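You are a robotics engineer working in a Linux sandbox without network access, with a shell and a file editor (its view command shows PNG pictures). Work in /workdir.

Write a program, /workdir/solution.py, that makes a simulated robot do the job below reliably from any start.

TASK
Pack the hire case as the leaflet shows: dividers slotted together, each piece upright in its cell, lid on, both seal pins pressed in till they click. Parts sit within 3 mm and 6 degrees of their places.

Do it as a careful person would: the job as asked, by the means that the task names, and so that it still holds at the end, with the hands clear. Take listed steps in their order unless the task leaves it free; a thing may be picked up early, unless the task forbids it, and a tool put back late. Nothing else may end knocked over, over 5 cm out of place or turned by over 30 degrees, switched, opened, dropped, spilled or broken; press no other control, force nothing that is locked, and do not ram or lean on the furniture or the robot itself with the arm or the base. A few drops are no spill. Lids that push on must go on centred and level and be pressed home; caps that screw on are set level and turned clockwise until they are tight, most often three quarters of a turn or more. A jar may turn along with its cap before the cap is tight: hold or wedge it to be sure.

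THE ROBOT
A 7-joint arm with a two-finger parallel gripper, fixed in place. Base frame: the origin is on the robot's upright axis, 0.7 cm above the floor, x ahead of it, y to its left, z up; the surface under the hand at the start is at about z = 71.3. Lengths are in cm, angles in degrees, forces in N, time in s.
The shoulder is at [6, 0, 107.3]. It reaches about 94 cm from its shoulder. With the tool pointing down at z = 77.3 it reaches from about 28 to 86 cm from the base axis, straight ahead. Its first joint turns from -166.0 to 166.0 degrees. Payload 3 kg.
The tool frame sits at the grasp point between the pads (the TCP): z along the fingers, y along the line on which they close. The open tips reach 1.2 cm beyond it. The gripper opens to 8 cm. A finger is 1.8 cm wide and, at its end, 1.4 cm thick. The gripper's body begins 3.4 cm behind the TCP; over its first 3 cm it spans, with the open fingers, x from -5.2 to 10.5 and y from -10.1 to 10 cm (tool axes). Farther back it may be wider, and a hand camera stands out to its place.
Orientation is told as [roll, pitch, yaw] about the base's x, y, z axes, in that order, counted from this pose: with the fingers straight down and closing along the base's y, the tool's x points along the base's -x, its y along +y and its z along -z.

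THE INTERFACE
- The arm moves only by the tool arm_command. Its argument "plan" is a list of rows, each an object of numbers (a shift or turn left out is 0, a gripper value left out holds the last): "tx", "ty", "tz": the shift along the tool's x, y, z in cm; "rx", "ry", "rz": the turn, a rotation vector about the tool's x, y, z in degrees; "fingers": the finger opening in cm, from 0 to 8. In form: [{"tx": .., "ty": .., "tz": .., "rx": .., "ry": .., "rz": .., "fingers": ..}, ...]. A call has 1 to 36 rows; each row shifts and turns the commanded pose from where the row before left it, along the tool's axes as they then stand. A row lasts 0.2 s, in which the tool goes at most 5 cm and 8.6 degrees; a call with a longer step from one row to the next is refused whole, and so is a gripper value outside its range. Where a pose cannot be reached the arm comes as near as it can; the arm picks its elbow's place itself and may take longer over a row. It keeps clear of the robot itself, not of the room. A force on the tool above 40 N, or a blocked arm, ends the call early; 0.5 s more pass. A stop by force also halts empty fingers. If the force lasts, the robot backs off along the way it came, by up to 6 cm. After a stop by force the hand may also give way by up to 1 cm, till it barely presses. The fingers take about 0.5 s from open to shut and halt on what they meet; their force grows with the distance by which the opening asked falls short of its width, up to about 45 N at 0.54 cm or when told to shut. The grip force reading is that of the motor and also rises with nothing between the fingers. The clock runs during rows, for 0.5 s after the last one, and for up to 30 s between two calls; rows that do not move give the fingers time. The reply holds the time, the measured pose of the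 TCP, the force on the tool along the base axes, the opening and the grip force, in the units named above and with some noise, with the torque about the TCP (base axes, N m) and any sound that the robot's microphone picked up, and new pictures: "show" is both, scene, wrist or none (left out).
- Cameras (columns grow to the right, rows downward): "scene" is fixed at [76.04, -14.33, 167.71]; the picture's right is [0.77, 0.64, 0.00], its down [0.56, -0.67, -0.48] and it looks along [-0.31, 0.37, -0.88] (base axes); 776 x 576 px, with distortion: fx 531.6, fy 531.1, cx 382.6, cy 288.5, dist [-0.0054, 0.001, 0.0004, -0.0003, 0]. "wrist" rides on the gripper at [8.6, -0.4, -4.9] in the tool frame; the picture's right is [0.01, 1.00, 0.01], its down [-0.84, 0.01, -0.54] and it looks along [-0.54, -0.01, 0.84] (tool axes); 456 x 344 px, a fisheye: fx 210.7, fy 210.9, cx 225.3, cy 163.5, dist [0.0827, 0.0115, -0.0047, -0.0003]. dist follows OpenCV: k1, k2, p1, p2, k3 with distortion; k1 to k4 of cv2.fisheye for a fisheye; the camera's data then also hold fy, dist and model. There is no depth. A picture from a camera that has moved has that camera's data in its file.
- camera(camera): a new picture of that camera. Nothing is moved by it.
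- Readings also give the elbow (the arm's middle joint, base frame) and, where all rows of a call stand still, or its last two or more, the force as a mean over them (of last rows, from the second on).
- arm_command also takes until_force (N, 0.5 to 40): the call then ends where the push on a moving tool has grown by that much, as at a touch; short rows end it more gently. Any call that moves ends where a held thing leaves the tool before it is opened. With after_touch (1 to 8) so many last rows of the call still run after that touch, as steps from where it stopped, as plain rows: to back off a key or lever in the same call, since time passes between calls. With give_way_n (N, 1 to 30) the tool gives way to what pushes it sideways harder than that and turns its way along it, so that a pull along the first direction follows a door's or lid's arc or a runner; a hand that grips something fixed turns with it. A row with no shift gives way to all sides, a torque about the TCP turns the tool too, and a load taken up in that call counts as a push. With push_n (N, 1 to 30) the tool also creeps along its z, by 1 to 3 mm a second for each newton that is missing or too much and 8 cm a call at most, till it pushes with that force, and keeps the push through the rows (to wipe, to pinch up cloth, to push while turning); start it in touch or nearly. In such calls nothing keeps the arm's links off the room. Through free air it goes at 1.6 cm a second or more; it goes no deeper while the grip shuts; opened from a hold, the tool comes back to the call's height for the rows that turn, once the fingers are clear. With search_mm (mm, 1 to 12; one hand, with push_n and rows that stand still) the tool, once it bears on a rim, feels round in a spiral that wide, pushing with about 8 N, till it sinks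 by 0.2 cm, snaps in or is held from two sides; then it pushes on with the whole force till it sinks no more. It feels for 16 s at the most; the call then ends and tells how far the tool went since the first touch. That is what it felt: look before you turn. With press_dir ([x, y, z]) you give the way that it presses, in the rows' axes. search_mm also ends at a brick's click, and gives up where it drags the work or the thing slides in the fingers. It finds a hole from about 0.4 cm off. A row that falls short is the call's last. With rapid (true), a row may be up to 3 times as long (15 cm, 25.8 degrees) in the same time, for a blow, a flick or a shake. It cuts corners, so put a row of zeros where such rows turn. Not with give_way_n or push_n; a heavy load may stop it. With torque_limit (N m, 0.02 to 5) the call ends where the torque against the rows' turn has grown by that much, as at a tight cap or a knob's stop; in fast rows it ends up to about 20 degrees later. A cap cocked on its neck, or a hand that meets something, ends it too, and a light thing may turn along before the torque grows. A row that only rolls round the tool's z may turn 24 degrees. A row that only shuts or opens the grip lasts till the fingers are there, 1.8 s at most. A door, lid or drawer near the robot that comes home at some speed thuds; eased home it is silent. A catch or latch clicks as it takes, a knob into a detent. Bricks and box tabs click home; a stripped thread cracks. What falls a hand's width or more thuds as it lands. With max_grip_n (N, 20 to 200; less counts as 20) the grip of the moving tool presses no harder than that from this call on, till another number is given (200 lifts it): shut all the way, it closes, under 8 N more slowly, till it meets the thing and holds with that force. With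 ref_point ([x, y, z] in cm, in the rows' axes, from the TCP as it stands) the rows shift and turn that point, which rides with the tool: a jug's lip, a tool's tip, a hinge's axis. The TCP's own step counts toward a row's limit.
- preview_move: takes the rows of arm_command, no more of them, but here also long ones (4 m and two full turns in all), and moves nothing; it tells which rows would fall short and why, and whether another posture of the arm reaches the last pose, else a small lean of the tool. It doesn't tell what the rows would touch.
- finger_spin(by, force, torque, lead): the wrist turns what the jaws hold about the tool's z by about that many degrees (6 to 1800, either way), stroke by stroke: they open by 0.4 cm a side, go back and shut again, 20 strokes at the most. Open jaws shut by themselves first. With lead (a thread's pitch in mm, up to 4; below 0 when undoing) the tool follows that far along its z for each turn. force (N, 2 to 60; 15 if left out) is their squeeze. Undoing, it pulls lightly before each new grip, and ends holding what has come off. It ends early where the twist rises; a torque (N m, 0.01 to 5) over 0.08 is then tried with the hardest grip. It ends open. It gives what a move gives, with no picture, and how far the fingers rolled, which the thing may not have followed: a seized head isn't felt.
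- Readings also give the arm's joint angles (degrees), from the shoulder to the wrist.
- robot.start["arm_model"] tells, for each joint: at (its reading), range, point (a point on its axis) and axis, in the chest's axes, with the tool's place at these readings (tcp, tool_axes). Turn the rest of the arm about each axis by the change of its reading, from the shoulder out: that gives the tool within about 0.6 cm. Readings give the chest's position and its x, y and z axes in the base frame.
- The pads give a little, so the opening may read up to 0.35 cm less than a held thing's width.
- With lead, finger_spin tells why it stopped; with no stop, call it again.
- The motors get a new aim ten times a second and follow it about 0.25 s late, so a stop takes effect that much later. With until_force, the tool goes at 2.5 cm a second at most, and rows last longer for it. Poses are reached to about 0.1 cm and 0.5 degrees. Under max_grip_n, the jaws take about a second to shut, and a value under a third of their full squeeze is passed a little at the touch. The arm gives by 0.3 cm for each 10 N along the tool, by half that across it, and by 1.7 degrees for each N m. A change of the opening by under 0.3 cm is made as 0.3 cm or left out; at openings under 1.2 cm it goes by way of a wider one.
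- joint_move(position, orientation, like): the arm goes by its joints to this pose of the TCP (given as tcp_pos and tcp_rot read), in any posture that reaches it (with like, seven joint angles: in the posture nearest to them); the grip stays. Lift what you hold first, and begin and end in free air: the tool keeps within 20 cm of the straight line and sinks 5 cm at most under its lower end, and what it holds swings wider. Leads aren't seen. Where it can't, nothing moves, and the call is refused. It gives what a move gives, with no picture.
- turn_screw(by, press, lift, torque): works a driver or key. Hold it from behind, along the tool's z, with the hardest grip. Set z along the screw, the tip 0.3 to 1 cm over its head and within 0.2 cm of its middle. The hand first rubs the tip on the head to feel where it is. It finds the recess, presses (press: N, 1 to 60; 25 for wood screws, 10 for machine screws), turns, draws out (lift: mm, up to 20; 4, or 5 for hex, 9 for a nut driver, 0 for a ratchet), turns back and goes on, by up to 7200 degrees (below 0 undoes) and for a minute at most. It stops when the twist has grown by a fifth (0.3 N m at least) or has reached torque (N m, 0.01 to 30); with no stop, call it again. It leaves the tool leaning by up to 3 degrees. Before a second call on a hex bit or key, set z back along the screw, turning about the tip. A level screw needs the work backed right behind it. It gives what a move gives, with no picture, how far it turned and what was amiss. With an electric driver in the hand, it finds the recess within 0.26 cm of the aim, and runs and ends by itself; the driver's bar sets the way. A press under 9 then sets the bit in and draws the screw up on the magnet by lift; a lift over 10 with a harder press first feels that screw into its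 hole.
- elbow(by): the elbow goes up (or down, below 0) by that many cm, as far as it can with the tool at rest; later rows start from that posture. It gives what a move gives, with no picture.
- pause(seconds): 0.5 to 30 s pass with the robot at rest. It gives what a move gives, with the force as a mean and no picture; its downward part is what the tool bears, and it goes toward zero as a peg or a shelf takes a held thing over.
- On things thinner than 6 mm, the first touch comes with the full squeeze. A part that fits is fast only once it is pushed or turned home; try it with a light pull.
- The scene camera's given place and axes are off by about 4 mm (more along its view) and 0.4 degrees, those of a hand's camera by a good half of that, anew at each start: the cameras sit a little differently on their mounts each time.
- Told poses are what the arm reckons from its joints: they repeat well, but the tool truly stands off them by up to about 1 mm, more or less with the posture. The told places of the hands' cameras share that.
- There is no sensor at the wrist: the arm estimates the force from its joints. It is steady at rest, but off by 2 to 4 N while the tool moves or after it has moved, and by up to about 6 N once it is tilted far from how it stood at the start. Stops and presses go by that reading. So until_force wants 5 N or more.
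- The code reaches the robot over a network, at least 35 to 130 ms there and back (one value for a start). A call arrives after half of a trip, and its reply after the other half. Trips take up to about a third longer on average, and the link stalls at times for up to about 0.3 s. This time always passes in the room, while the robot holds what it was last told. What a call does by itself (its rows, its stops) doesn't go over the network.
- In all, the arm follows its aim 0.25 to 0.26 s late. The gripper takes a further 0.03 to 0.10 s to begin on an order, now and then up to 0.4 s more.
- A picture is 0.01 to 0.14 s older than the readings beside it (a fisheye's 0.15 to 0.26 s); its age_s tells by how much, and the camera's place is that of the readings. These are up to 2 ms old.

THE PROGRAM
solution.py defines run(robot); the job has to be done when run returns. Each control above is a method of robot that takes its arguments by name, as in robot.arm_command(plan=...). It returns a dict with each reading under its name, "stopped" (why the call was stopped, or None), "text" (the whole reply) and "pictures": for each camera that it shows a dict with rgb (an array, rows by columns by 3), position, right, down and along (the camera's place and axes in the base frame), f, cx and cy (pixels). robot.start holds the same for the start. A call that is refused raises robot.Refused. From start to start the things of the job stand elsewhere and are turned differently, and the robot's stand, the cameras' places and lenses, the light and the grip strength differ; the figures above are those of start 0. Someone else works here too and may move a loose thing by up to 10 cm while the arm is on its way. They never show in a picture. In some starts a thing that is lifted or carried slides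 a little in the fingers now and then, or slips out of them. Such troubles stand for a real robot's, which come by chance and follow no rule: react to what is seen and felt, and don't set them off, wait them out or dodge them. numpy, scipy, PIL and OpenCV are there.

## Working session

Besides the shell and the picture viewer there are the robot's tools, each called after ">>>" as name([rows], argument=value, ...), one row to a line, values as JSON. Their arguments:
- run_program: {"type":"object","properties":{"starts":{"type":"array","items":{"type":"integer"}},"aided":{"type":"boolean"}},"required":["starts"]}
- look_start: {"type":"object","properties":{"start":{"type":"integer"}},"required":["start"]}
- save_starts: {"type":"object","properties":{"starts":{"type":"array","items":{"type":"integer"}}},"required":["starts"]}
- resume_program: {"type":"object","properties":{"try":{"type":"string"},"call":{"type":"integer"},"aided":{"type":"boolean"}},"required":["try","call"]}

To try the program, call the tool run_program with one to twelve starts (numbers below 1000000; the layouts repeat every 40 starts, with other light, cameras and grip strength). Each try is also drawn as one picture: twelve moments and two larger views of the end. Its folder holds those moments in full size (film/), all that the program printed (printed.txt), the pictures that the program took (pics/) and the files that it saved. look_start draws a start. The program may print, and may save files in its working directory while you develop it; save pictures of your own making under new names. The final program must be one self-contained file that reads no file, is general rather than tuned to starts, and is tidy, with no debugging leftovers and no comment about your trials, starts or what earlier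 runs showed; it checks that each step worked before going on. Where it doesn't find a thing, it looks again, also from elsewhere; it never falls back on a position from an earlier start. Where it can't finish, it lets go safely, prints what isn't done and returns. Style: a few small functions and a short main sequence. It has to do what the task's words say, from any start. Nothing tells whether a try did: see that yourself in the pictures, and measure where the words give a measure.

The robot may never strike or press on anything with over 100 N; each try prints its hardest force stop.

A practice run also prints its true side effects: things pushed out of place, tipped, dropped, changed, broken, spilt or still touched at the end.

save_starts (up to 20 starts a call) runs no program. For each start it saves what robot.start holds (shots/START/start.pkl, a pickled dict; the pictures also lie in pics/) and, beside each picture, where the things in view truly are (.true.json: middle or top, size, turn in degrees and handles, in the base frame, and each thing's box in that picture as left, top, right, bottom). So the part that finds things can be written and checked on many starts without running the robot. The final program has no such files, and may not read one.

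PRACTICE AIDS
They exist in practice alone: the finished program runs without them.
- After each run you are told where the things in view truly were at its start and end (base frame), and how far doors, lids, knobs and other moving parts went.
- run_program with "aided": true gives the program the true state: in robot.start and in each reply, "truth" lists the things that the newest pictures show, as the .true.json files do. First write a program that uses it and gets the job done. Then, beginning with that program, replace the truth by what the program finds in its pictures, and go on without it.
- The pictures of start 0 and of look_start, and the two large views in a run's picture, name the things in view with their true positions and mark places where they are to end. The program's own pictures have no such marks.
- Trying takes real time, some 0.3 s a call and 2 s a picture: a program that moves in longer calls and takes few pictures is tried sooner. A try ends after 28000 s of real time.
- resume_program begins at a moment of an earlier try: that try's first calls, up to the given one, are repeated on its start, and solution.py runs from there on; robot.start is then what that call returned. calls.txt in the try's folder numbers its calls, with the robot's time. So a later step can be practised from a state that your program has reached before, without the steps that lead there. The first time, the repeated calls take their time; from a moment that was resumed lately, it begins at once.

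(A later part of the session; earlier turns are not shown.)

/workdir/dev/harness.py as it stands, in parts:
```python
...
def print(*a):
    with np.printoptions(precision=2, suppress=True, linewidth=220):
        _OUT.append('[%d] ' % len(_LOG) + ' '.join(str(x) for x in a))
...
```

```bash
cd /workdir && sed -n 1,700p dev/final_solution.py
```

```text
"""Packs the hire case: dividers, twelve pieces, the lid and both seal pins.

Lengths are in cm and angles in degrees. The parts' sizes are nominal ones; they are
multiplied by a scale that is measured on the case.
"""
from contextlib import suppress
from dataclasses import dataclass, field, replace
from functools import cached_property, partial
from itertools import chain, islice, product

import cv2
import numpy as np
from scipy import ndimage
from scipy.optimize import least_squares
from scipy.spatial.transform import Rotation

X, Y, Z = np.eye(3)

# The robot.
DOWN = np.diag([-1.0, 1.0, -1.0])
SHOULDER = np.array([6.0, 0.0, 107.3])
WRIST_BEHIND, WRIST_ASIDE, WRIST_REACH = 20.7, 8.8, (21.5, 71.5)
YAW_RANGE = (-95.0, 185.0)      # in which the hand turns easily, against the arm's heading
TIP, FINGER_WIDTH, FINGER_THICKNESS = 1.2, 1.8, 1.4
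ROUGH_WORK_HEIGHT = 72.5        # only where the search begins

# The parts. The case's frame lies on the mat under its middle, with x along the case.
MAT_SIZE, MAT_THICKNESS = np.array([84.8, 33.6]), 0.6
CELL, WALL, FLOOR = 6.0, 0.3, 0.4
RIM = np.array([12.15, 9.15, 4.4])
LEDGE = np.array([12.75, 9.75, 3.2])
LUG = np.array([15.8, 1.5, 3.2])
HOLE_X, HOLE_RADIUS = 14.65, 0.4


class Trouble(Exception):
    """A step didn't work out."""


class NoRoom(Trouble):
    """The hand can't get to a thing as it is."""


class OutOfReach(Trouble):
    """The arm can't follow a move in its present posture."""


# ---------------------------------------------------------------- geometry

def unit(v):
    return v / np.maximum(np.linalg.norm(v, axis=-1, keepdims=True), 1e-9)


def norm(v):
    return np.linalg.norm(v, axis=-1)


def flat(v):
    return v * [1.0, 1.0, 0.0]


def turn(vector):
    """The matrix of a rotation vector."""
    return cv2.Rodrigues(np.radians(np.asarray(vector, float)))[0]


def turn_vector(matrix):
    return Rotation.from_matrix(matrix).as_rotvec(degrees=True)


def swing(a, b):
    """The shortest rotation vector that takes direction a to direction b."""
    axis = np.cross(a, b)
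    return unit(axis) * np.degrees(np.arctan2(norm(axis), a @ b))


def heading(v):
    return np.degrees(np.arctan2(v[1], v[0]))


def towards(yaw):
    return turn(yaw * Z)[:, 0]


def wrap(angle, period=360.0):
    return (angle + period / 2) % period - period / 2


@dataclass
class Pose:
    """A place and axes; pose @ pose composes, pose(points) maps points out of the frame."""
    p: np.ndarray
    R: np.ndarray = field(default_factory=lambda: np.eye(3))

    def __call__(self, points):
        return self.p + np.asarray(points) @ self.R.swapaxes(-1, -2)

    def __matmul__(self, other):
        return Pose(self(other.p), self.R @ other.R)

    def local(self, points):
        return (points - self.p) @ self.R

    def inverse(self):
        return Pose(-self.p @ self.R, self.R.T)

    def shifted(self, by):
        return Pose(self.p + by, self.R)

    def nudged(self, step):
        """Shifted by step[:3] and turned by step[3:6], in its own axes."""
        return self @ Pose(np.asarray(step[:3], float), turn(step[3:6]))

    def step_to(self, other):
        """The step by which this pose is nudged to the other."""
        return np.r_[self.local(other.p), turn_vector(self.R.T @ other.R)]

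    @property
    def yaw(self):
        return heading(self.R[:, 0])


def grid(xs, ys, z=0.0):
    """Points on a level plane, as rows (y) by columns (x) by 3."""
    x, y = np.meshgrid(xs, ys)
    return np.stack([x, y, np.full(x.shape, z)], -1)


# ---------------------------------------------------------------- pictures

def sample(image, pixels):
    """The image's values at pixels of any shape, interpolated."""
    spots = pixels.reshape(-1, 2).astype(np.float32)
    padded = np.pad(spots, ((0, -len(spots) % 512 or 512), (0, 0))).reshape(-1, 512, 2)
    values = cv2.remap(image, padded, None, cv2.INTER_LINEAR, borderMode=cv2.BORDER_REPLICATE)
    values = values.reshape((-1,) + image.shape[2:])[:len(spots)]
    return values.reshape(pixels.shape[:-1] + image.shape[2:])


def thin_lines(image):
    """How far narrow bright marks stand out from what is round them."""
    return cv2.morphologyEx(image, cv2.MORPH_TOPHAT, np.ones((9, 9)))


class View:
    """A picture with its camera. Colours are logarithms, so that light only adds to them."""

    def __init__(self, picture, mount=None, tool=None, opening=None):
        self.data, self.tool = picture, tool
        self.mount = np.zeros(6) if mount is None else mount
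        axes = np.array([picture["right"], picture["down"], picture["along"]]).T
        self.told = Pose(np.array(picture["position"]), Rotation.from_matrix(axes).as_matrix())
        self.colour = cv2.GaussianBlur(np.log(picture["rgb"].astype(np.float32) + 12), (0, 0), 0.6)
        self.clear = self._clear_pixels(opening)
        self.usual = np.median(self.colour[self.clear > 0], 0)

    @property
    def camera(self):
        return self.told.nudged(self.mount)

    @cached_property
    def grain(self):
        """The direction of the edge at each pixel, however faint it is, as a vector at twice its normal's angle."""
        dx, dy = (cv2.Scharr(self.colour @ LIGHT, -1, *order) for order in ((1, 0), (0, 1)))
        tensor = cv2.GaussianBlur(np.dstack([dx * dx - dy * dy, 2 * dx * dy, dx * dx + dy * dy]), (0, 0), 0.7)
        return tensor[..., :2] / (tensor[..., 2:] + 2 * np.median(tensor[self.clear > 0, 2]) + 1e-9)

    def project(self, points):
        x, y, z = np.moveaxis(self.camera.local(points), -1, 0)
        data, k = self.data, self.data["dist"]
        r = np.hypot(x, y) + 1e-9
        if data["model"] == "fisheye":
            t = np.minimum(np.arctan2(r, z), 1.5)
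            gain = t * np.polyval([k[3], k[2], k[1], k[0], 1], t * t) / r
        else:
            t = np.minimum(r / np.maximum(z, 1e-3), 1.5)
            gain = t * np.polyval([k[4], k[1], k[0], 1], t * t) / r
        return np.stack([data["f"] * gain * x + data["cx"], data["fy"] * gain * y + data["cy"]], -1)

    def shows(self, pixels):
        return sample(self.clear, pixels) > 0.99

    def blot(self, mask, points):
        """Zeroes the mask where the convex hull of the points appears."""
        hull = cv2.convexHull(np.round(self.project(points)).astype(np.int32))
        cv2.fillConvexPoly(mask, hull, 0)

    def _clear_pixels(self, opening):
        """1 where the picture shows the room: not its border, its black corners or the hand."""
        dark = cv2.blur(self.data["rgb"].max(2), (5, 5)) < 12
        patches = ndimage.label(dark)[0]
        corners = patches[[0, 0, -1, -1], [0, -1, 0, -1]]
        mask = np.float32(~(dark & np.isin(patches, corners)))
        if self.tool is not None:
            for solid in hand_solids(opening):
                self.blot(mask, self.tool(solid))
        return cv2.erode(mask, np.ones((9, 9)), borderValue=0)


def box_corners(xs, ys, zs):
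    return np.array(list(product(xs, ys, zs)), float)


def hand_solids(opening):
    """Convex pieces of the fingers and of the palm, in the tool's frame."""
    solids = [box_corners((-2.4, 2.4), (y, y + 2), (-3.4, -7)) for y in range(-10, 10, 2)]
    for side in (-1, 1):
        inner = opening / 2 - 0.1
        tip = box_corners((-1, 1), side * (inner + np.array([0, 1.7])), (TIP, -0.9))
        root = box_corners((-1.2, 1.2), side * (inner + np.array([0, 2.9])), (-2.4, -3.8))
        solids += [tip, np.vstack([tip[1::2], root])]
    return solids


# ---------------------------------------------------------------- the arm

def hand(yaw, pitch=0.0):
    """The tool's axes with the camera facing yaw; pitch raises the camera's side."""
    return turn(yaw * Z) @ turn(pitch * Y) @ DOWN


def outward(point):
    return heading(point - SHOULDER)


def polar(pose):
    """A tool pose as heading, radius, height, the hand's own yaw and its lean."""
    azimuth = outward(pose.p)
    axes = turn(-azimuth * Z) @ pose.R
    lean = swing(-Z, axes[:, 2])
    middle = np.mean(YAW_RANGE)
    yaw = wrap(heading(-(turn(-lean) @ axes)[:, 0]) - middle) + middle
    return np.array([azimuth, norm(flat(pose.p - SHOULDER)), pose.p[2], yaw, *lean[:2]])


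def from_polar(values):
    azimuth, radius, height, yaw, *lean = values
    return Pose(flat(SHOULDER) + radius * towards(azimuth) + height * Z,
                turn(azimuth * Z) @ turn([*lean, 0]) @ hand(yaw))


def stretch(pose):
    """The distance from the shoulder to the wrist."""
    along = pose.R[:, 2]
    behind = pose.p - WRIST_BEHIND * along - SHOULDER
    return norm(behind - WRIST_ASIDE * unit(behind - (behind @ along) * along))


def forearm(pose, aside=0.0):
    """Roughly the forearm's axes: x along it and z upward."""
    return turn((outward(pose.p) + aside) * Z) @ turn((105 - 1.1 * stretch(pose)) * Y)


def strain(pose):
    """How awkward a pose is for the arm: 0 in the middle of its ranges, infinite beyond them."""
    yaw, length = polar(pose)[3], stretch(pose)
    if not WRIST_REACH[0] < length < WRIST_REACH[1]:
        return np.inf
    overturned = max(YAW_RANGE[0] - yaw, yaw - YAW_RANGE[1], 0)
    bent_back = max(pose.R[:, 2] @ forearm(pose)[:, 2] + 0.15, 0)
    folded = max(26 - length, 0)
    return overturned / 10 + 2.5 * bent_back + folded / 3 + abs(yaw - np.mean(YAW_RANGE)) / 400


def within_reach(pose):
    """The pose, moved towards or away from the robot as far as the arm's length asks."""
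    out = towards(outward(pose.p))
    for _ in range(60):
        excess = stretch(pose) - np.clip(stretch(pose), *WRIST_REACH)
        if abs(excess) < 0.01:
            break
        pose = pose.shifted(-excess * out)
    return pose


def straight(start, end, step):
    """Poses along a straight line, one for each row."""
    spin = turn_vector(start.R.T @ end.R)
    count = int(max(norm(end.p - start.p) / step, norm(spin) / min(8.0, 8 * step))) + 1
    return [Pose(start.p + t * (end.p - start.p), start.R @ turn(t * spin))
            for t in np.arange(1, count + 1) / count]


def sweep(start, end):
    """Poses on an arc round the robot, on which the last joint stays in its range."""
    a, b = polar(start), polar(end)
    change = b - a
    way = norm([np.radians(change[0]) * max(a[1], b[1]), change[1], change[2]])
    spin = abs(change[0] + change[3]) + norm(change[4:])
    count = int(max(way / 4.4, spin / 7.8)) + 1
    knots = [within_reach(from_polar(a + change * i / count)) for i in range(1, count)]
    return [pose for p, q in zip([start] + knots, knots + [end]) for pose in straight(p, q, 4.9)]


def rows_through(poses):
    names = ("tx", "ty", "tz", "rx", "ry", "rz")
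    return [dict(zip(names, a.step_to(b).tolist())) for a, b in zip(poses, poses[1:])]


def squeeze(width):
    """The opening to ask for in order to hold a thing of this width."""
    return max(0.4 * width - 0.1, 0.03)


class Arm:
    """Moves the tool by absolute poses and keeps the latest readings."""

    def __init__(self, robot):
        self.robot = robot
        self.mount = np.zeros(6)        # correction of the hand camera's told pose
        self._read(robot.start)
        self.aim = self.pose
        self.eye = self.pose.local(np.array(robot.start["pictures"]["wrist"]["position"]))

    def _read(self, reply):
        self.reply, self.opening, self.force = reply, reply["width"], np.array(reply["ft_force"])
        turned = Rotation.from_euler("xyz", reply["tcp_rot"], degrees=True).as_matrix()
        self.pose = Pose(np.array(reply["tcp_pos"], float), turned @ DOWN)

    def _command(self, name, **arguments):
        try:
            self._read(getattr(self.robot, name)(**arguments))
        except self.robot.Refused as refusal:
            raise Trouble(str(refusal)) from refusal

    def view(self):
        return View(self.reply["pictures"]["wrist"], self.mount, self.pose, self.opening)

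    def follow(self, poses, fingers=None, show="none", until_force=None):
        """Runs through the poses. Returns False where a touch, as asked for, ended that early."""
        guard = {"until_force": until_force} if until_force else {}
        for first in range(0, len(poses), 36):
            start, part = self.aim, poses[first:first + 36]
            rows = rows_through([start] + part)
            if fingers is not None:
                rows[0]["fingers"] = float(np.clip(fingers, 0, 8))
            self._command("arm_command", plan=rows, show="none" if poses[first + 36:] else show, **guard)
            self.aim = part[-1]
            if "as much as was asked" in (self.reply["stopped"] or ""):
                way = unit(self.aim.p - start.p)
                nearest = min([start] + part, key=lambda pose: norm(pose.step_to(self.pose)))
                self.aim = nearest.shifted((self.pose.p - nearest.p) @ way * way)
                return False
            self._check_stop()
        return True

    def trim(self):
        """Draws the reckoned aim towards the measured pose; for an arm at rest in free air."""
        error = self.aim.step_to(self.pose)
        self.aim = self.aim.nudged(error if norm(error[:3]) > 0.3 or norm(error[3:]) > 1 else 0.3 * error)

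    def grip(self, *openings):
        """Moves the fingers through the openings, one for each row."""
        rows = [{"fingers": float(min(opening, 8))} for opening in openings + openings[-1:] * 2]
        self._command("arm_command", plan=rows)
        self._check_stop()

    def close_on(self, width):
        """Comes up to a thing of this width before squeezing it, so that the pads don't strike it."""
        near = width + 0.05
        squeezes = np.arange(near, max(squeeze(width) + 0.3, near - 1), -0.32)
        self.grip(*np.arange(near, self.opening - 0.3, 0.6)[::-1], near, *squeezes, squeeze(width))

    def _check_stop(self):
        if self.reply["stopped"] or "out of reach" in self.reply["text"]:
            self.aim = self.pose
            raise Trouble(self.reply["stopped"]) if self.reply["stopped"] else OutOfReach("a pose is out of reach")

    def feel(self, pose, force=7, step=0.5):
        """Goes slowly towards the pose. Returns whether it got there without meeting anything."""
        return self.follow(straight(self.aim, pose, step), until_force=force)

    def shift(self, by, step=0.7):
        self.follow(straight(self.aim, self.aim.shifted(by), step))

    def sink(self, depth, force=6, step=0.2):
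        """Goes down until it meets something, by the depth at most. Returns whether it did."""
        return not self.feel(self.aim.shifted(-depth * Z), force, step)

    def is_wound_up(self, pose):
        """Whether the upper arm is twisted too far to go to the pose; folding the elbow twists it further."""
        return abs(self.reply["joint angles"][2]) > (30 if stretch(pose) < 28 else 80)

    def unwind(self, pose):
        """Goes to the pose with the elbow over the arm's line again; the hand needs room for that."""
        angles = Rotation.from_matrix(pose.R @ DOWN).as_euler("xyz", degrees=True)
        self._command("joint_move", position=pose.p.tolist(), orientation=angles.tolist(),
                      like=[float(outward(pose.p)), 0, 0, 110, 0, 70, 0])
        self.aim = self.pose

    def route(self, pose, height):
        """Poses that lead up to the height, across and down to the pose."""
        if norm(flat(pose.p - self.aim.p)) < 1.5 and norm(turn_vector(self.aim.R.T @ pose.R)) < 5:
            return straight(self.aim, pose, 2.5)
        up = within_reach(self.aim.shifted(max(height - self.aim.p[2], 0) * Z))
        over = within_reach(pose.shifted(max(height - pose.p[2], 0) * Z))
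        return straight(self.aim, up, 2.5) + sweep(up, over) + straight(over, pose, 2.0)

    def can_follow(self, poses):
        knots = poses[::-(len(poses) // 36 + 1)][::-1]
        with suppress(self.robot.Refused):
            return "would fall short" not in self.robot.preview_move(plan=rows_through([self.aim] + knots))
        return False

    def vantages(self, target, distance, yaw, slant):
        """Poses whose camera looks down on the target, those nearest to the yaw and slant first."""
        for extra, aside, ahead in product((0, 8, -8, 16, -16, 24, 32, 40), (0, 30, -30), (28, 38, 18)):
            facing = outward(target) + yaw + aside
            ray = turn(facing * Z) @ turn(-(slant + extra) * Y) @ -Z
            axes = hand(facing, ahead - slant - extra)
            yield Pose(target - distance * ray - axes @ self.eye, axes)


# ---------------------------------------------------------------- fitting models to pictures
# An edge is a pair of close points, directed so that the thing lies to its left.

GREEN = np.array([-0.4, 1.0, -0.6], np.float32)
RED = np.array([1.0, -1.0, 0.0], np.float32)
BLUE = np.array([-0.5, -0.5, 1.0], np.float32)
ORANGE = np.array([1.0, -0.5, -0.5], np.float32)
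LIGHT = np.full(3, 1 / 3, np.float32)
TAN = LIGHT / 2 + ORANGE


def more(colour):
    """The contrast of a thing that has more of this colour than what is beside it."""
    return lambda steps, zoom: steps @ colour


def differs(steps, zoom):
    """The contrast of a thing of any colour."""
    return norm(steps) / np.sqrt(3)


def stripe(colour, width):
    """The contrast of a narrow face whose middle runs along the edge."""
    def contrast(steps, zoom):
        rise, half = steps @ colour, round(2 * np.clip(width * zoom, 2, 8))
        return np.sqrt(np.roll(rise, half, 1).clip(0) * np.roll(-rise, -half, 1).clip(0))
    return contrast


def edges_along(corners, spacing):
    """Edges at even distances along a chain of points."""
    corners = np.asarray(corners, float)
    way = np.r_[0, np.cumsum(norm(np.diff(corners, axis=0)))]
    count = max(round(way[-1] / spacing), 1)
    at = (np.arange(count)[:, None] + [0.5, 0.52]) * way[-1] / count
    return np.stack([np.interp(at, way, column) for column in corners.T], -1)


def ring(radius, z=0.0, count=36):
    angles = np.linspace(0, 2 * np.pi, count + 1)
    return np.c_[radius * np.cos(angles), radius * np.sin(angles), np.full(count + 1, z)]


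def rectangle(x, y, z):
    return np.array([[x, -y, z], [x, y, z], [-x, y, z], [-x, -y, z], [x, -y, z]])


def both_ends(edges):
    return np.vstack([edges, edges * [-1, -1, 1]])


def silhouette(view, pose, solids, spacing):
    """The edges round the picture of a thing that is made of convex solids."""
    hulls = [solid[cv2.convexHull(np.float32(view.project(pose(solid))), None, True, False)[:, 0]]
             for solid in solids]
    parts = [unhidden(view, pose, edges_along(np.vstack([hull, hull[:1]]), spacing),
                      [pose(other) for other in hulls if other is not hull]) for hull in hulls]
    return np.vstack(parts)


def unhidden(view, pose, edges, solids):
    """Those of a thing's edges that the solids don't cover."""
    mask = np.ones_like(view.clear)
    for solid in solids:
        view.blot(mask, solid)
    return edges[sample(mask, view.project(pose(edges[:, 0]))) > 0.99]


def edge_pixels(view, edges):
    """Where edges appear, and their normals towards the thing."""
    ends = view.project(edges)
    along = unit(ends[..., 1, :] - ends[..., 0, :])
    return ends[..., 0, :], along[..., ::-1] * [1, -1]


def alignment(view, pixels, normals):
    """From 1 where the picture has edges with these normals to -1 where its edges run across them."""
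    return np.real(sample(view.grain, pixels) @ [1, -1j] * (normals @ [1, 1j]) ** 2)


def find_edges(view, edges, contrast, span):
    """The best step in colour within span pixels of each edge: pixels, normals and strengths."""
    pixels, normals = edge_pixels(view, edges)
    offsets = np.arange(-span - 5, span + 5.1, 0.25)
    line = pixels[:, None] + offsets[:, None] * normals[:, None]
    aside = normals[:, None, ::-1] * [1, -1]
    colours = np.mean([sample(view.colour, line + k * aside) for k in (-1, 0, 1)], 0)
    zoom = view.data["f"] * np.sum(1 / norm(edges[:, 0] - view.told.p)) / max(len(edges), 1)
    steps = contrast(ndimage.gaussian_filter1d(colours[:, 6:] - colours[:, :-6], 1.0, axis=1), zoom)
    before, here, after, offsets = steps[:, 16:-18], steps[:, 17:-17], steps[:, 18:-16], offsets[20:-20]
    peaks = np.where((here >= before) & (here > after), np.maximum(here, 0), 0)
    best = np.arange(len(edges)), np.argmax(np.sqrt(peaks) / (1 + (offsets / span) ** 2), 1)
    bend = np.minimum(before - 2 * here + after, -1e-9)
    found = offsets[best[1]] + np.clip((before - after) / bend, -1, 1)[best] / 8
    return pixels + found[:, None] * normals, normals, peaks[best]


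@dataclass
class Fit:
    pose: Pose
    growth: float       # the thing's size against the model's
    support: float      # the share of the edges in view that are where the model has them


def refine(views, pose, model, doubt, spans=(5, 3, 2)):
    """Moves a model until its edges meet those in the pictures.

    model(view, pose) lists (edges, contrast). doubt tells how unsure the start is: three shifts
    and three turns in the thing's axes, then, if wanted, its growth and the hand camera's mount.
    """
    doubt = np.pad(np.array(doubt, float), (0, 13 - len(doubt)))
    spread = np.diag(doubt)[:, doubt > 0]
    mount, first_mount = views[0].mount, views[0].mount.copy()

    def apply(free):
        values = spread @ free
        mount[:] = first_mount + values[7:]
        return pose.nudged(values), 1 + values[6]

    def misses(free):
        placed, growth = apply(free)
        return np.concatenate([np.sum((view.project(placed(points * growth)) - pixels) * normals, 1)
                               for view, points, pixels, normals in matches])

    def cost(free):
        miss = misses(free) / (0.25 * span)
        return np.r_[np.sign(miss) * np.sqrt(np.log1p(miss ** 2)), free]

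    free = np.zeros(spread.shape[1])
    for span in spans:
        (placed, growth), matches, in_view = apply(free), [], 0
        for view in views:
            parts, slack = [], np.clip(20 / norm(view.camera.p - placed.p), 1, 2)
            for edges, contrast in model(view, placed):
                edges = edges[view.shows(view.project(placed(edges[:, 0] * growth)))]
                pixels, normals, strength = find_edges(view, placed(edges * growth), contrast, slack * span)
                parts.append([values[strength > 0.03] for values in (edges[:, 0], pixels, normals / slack)])
                in_view += len(edges)
            matches.append((view, *map(np.vstack, zip(*parts))))
        free = least_squares(cost, free, method="lm", ftol=1e-3).x
    return Fit(*apply(free), np.sum(np.abs(misses(free)) < 0.9) / max(in_view, 12))


def best_fit(views, guesses, model, doubt, spans):
    return max((refine(views, guess, model, doubt, spans) for guess in guesses), key=lambda fit: fit.support)


def maximise(score, spread, count, rounds):
    """A narrowing random search round zero, for a score of many guesses at once. Returns the best score and guess."""
    random, kept = np.random.default_rng(0), min(count // 10, 20)
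    guesses = spread * random.normal(size=(count, len(spread)))
    for share in np.geomspace(0.4, 0.02, rounds):
        scores = score(guesses)
        best = guesses[np.argsort(-scores)[:kept]]
        changes = share * random.normal(size=(12 * kept, len(spread))) * spread
        guesses = np.vstack([best, np.repeat(best, 12, 0) + changes])
    return scores.max(), best[0]


# ---------------------------------------------------------------- finding the mat and the case

def plan_view(views, points, feature):
    """A feature of the colours at the points, averaged over the views that show them."""
    total, weight = 0.0, 0.0
    for view in views:
        pixels = view.project(points)
        shown = view.shows(pixels)
        if shown.any():
            values = feature(sample(cv2.blur(view.colour, (3, 3)), pixels), shown)
            total, weight = total + values * shown, weight + shown
    return np.float32(total / np.maximum(weight, 1) + np.zeros(points.shape[:-1]))


def greenness(colours, shown):
    """1 on the mat and -1 on the grey things around it."""
    green = colours @ GREEN
    grey, full = np.percentile(green[shown], [40, 96])
    return np.clip(4 * (green - grey) / max(full - grey, 0.05) - 2, -1, 1)


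def match_shape(image, points, shape, reach, yaws):
    """Slides and turns the weights shape(x, y) over a plan view: the best score and pose."""
    step = norm(points[0, 1] - points[0, 0])
    offsets = np.arange(-int(reach / step), int(reach / step) + 1) * step
    best = (-np.inf, None)
    for yaw in yaws:
        x, y, _ = np.moveaxis(grid(offsets, offsets) @ turn(yaw * Z), -1, 0)
        weights = np.float32(shape(x, y))
        scores = cv2.filter2D(image, -1, weights / np.abs(weights).sum(), borderType=cv2.BORDER_CONSTANT)
        at = np.unravel_index(scores.argmax(), scores.shape)
        if scores[at] > best[0]:
            best = (scores[at], Pose(points[at], turn(yaw * Z)))
    return best


def outside(x, y, half):
    """How far points lie outside a rectangle round the origin; below 0 within it."""
    dx, dy = np.abs(x) - half[0], np.abs(y) - half[1]
    return np.hypot(np.maximum(dx, 0), np.maximum(dy, 0)) + np.minimum(np.maximum(dx, dy), 0)


def facing_away(pose):
    """The pose or its half turn, whichever has its y pointing away from the robot."""
    return pose if pose.R[:, 1] @ (pose.p - SHOULDER) > 0 else pose.nudged([0, 0, 0, 0, 0, 180])


def spot_mat(views, height):
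    """The rough pose of the mat, or None. Only what is green counts, since things cover much of it."""
    def shape(x, y):
        out = outside(x, y, MAT_SIZE / 2)
        return np.where(out < 0, 0.3 + 0.7 * (out > -5), -1.0 * (out < 6))

    points = grid(np.arange(-35, 115.0), np.arange(-85, 110.0), height)
    score, pose = match_shape(plan_view(views, points, greenness).clip(0), points, shape, 54, range(0, 180, 3))
    return facing_away(pose) if score > 0.09 else None


def spot_case(views, near):
    """The rough pose of the case, which stands out from the mat, within 15 cm of a pose."""
    def shape(x, y):
        out = np.minimum(outside(x, y, LEDGE), outside(x, y, LUG))
        return np.where(out < 0, -0.4 - 0.6 * (out > -2.5), 1.0 * (out < 2.5))

    points = near.p + grid(*[np.arange(-30, 30, 0.4)] * 2, LEDGE[2])
    image = plan_view(views, points, greenness)
    pose = match_shape(image, points, shape, 20, near.yaw + np.arange(-40, 40, 1.5))[1]
    return pose.shifted(-LEDGE[2] * Z)


def lug_edges(height):
    x, y, _ = LUG
    return both_ends(edges_along([[x - 2.4, -y, height], [x, -y, height], [x, y, height], [x - 2.4, y, height]], 0.4))


def hole_edges(radius, height):
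    return both_ends(edges_along(ring(radius, height) + HOLE_X * X, 0.16))


def case_model(scale):
    rim = edges_along(rectangle(*RIM - [WALL / 2, WALL / 2, 0]), 0.7)
    lugs, holes = lug_edges(LUG[2]), hole_edges(HOLE_RADIUS, LUG[2])

    def model(view, pose):
        body = [pose(scale * rectangle(*RIM))]
        return [(scale * rim, stripe(LIGHT, WALL)),
                (unhidden(view, pose, scale * lugs, body), more(LIGHT + BLUE / 2)),
                (unhidden(view, pose, scale * holes, body), more(-LIGHT))]
    return model


def fit_mat(views, rough, case, scale):
    """The mat's pose by its edges, starting from a rough one and from one that has the case halfway along it."""
    edges = edges_along(rectangle(*scale * MAT_SIZE / 2, 0), 1.5)
    guesses = [rough @ Pose(rough.local(case.p) * axes) for axes in (X + Z, Z)]
    return best_fit(views, guesses, lambda *_: [(edges, more(GREEN))], (4, 2, 0, 0, 0, 3), (30, 15, 6, 3)).pose


LEAFLET_SIZE, LEAFLET_SLOPE = (42.0, 31.0), 58.0


def find_leaflet(views, mat):
    """The sloping plane behind the mat on which the print is the same in all pictures."""
    marks = [np.tanh(3 * thin_lines(view.colour @ -LIGHT)) for view in views]
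    prints = [cv2.GaussianBlur(mark, (0, 0), 2) - cv2.GaussianBlur(mark, (0, 0), 7) for mark in marks]
    xs = np.arange(-45, 45.0)

    def agreement(y, yaw):
        plane = mat.nudged([0, y, -MAT_THICKNESS, 0, 0, yaw]).nudged([0, 0, 0, LEAFLET_SLOPE, 0, 0])
        pixels = [view.project(plane(grid(xs, np.arange(5, 31.0)))) for view in views]
        values = np.array([sample(ink, at) * view.shows(at) for view, ink, at in zip(views, prints, pixels)])
        alike = np.mean(values.sum(0) ** 2 - np.sum(values ** 2, 0), 0)
        alike = ndimage.uniform_filter1d(alike, int(LEAFLET_SIZE[0]), mode="constant")
        return alike.max(), y, yaw, plane.nudged([xs[alike.argmax()], 0, 0, 0, 0, 0])

    _, y, yaw, _ = max(agreement(y, yaw) for y in np.arange(17, 42, 1.2) for yaw in range(-32, 33, 4))
    return max(agreement(y + dy, yaw + by) for dy in (-1, -0.5, 0, 0.5, 1) for by in (-3, -1.5, 0, 1.5, 3))[-1]


# ---------------------------------------------------------------- finding the pieces

@dataclass(frozen=True, eq=False)
class Kind:
    name: str
    height: float
    base: float         # radius at the foot
    belly: float        # radius over the foot's chamfer
    colour: np.ndarray
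```

```bash
cd /workdir && python3 -c "import solution; print(solution.run)" && grep -n "truth\|pickle\|\.json\|#D" solution.py | head
```

```text
<function run at 0x7f1f81d0d300>
```

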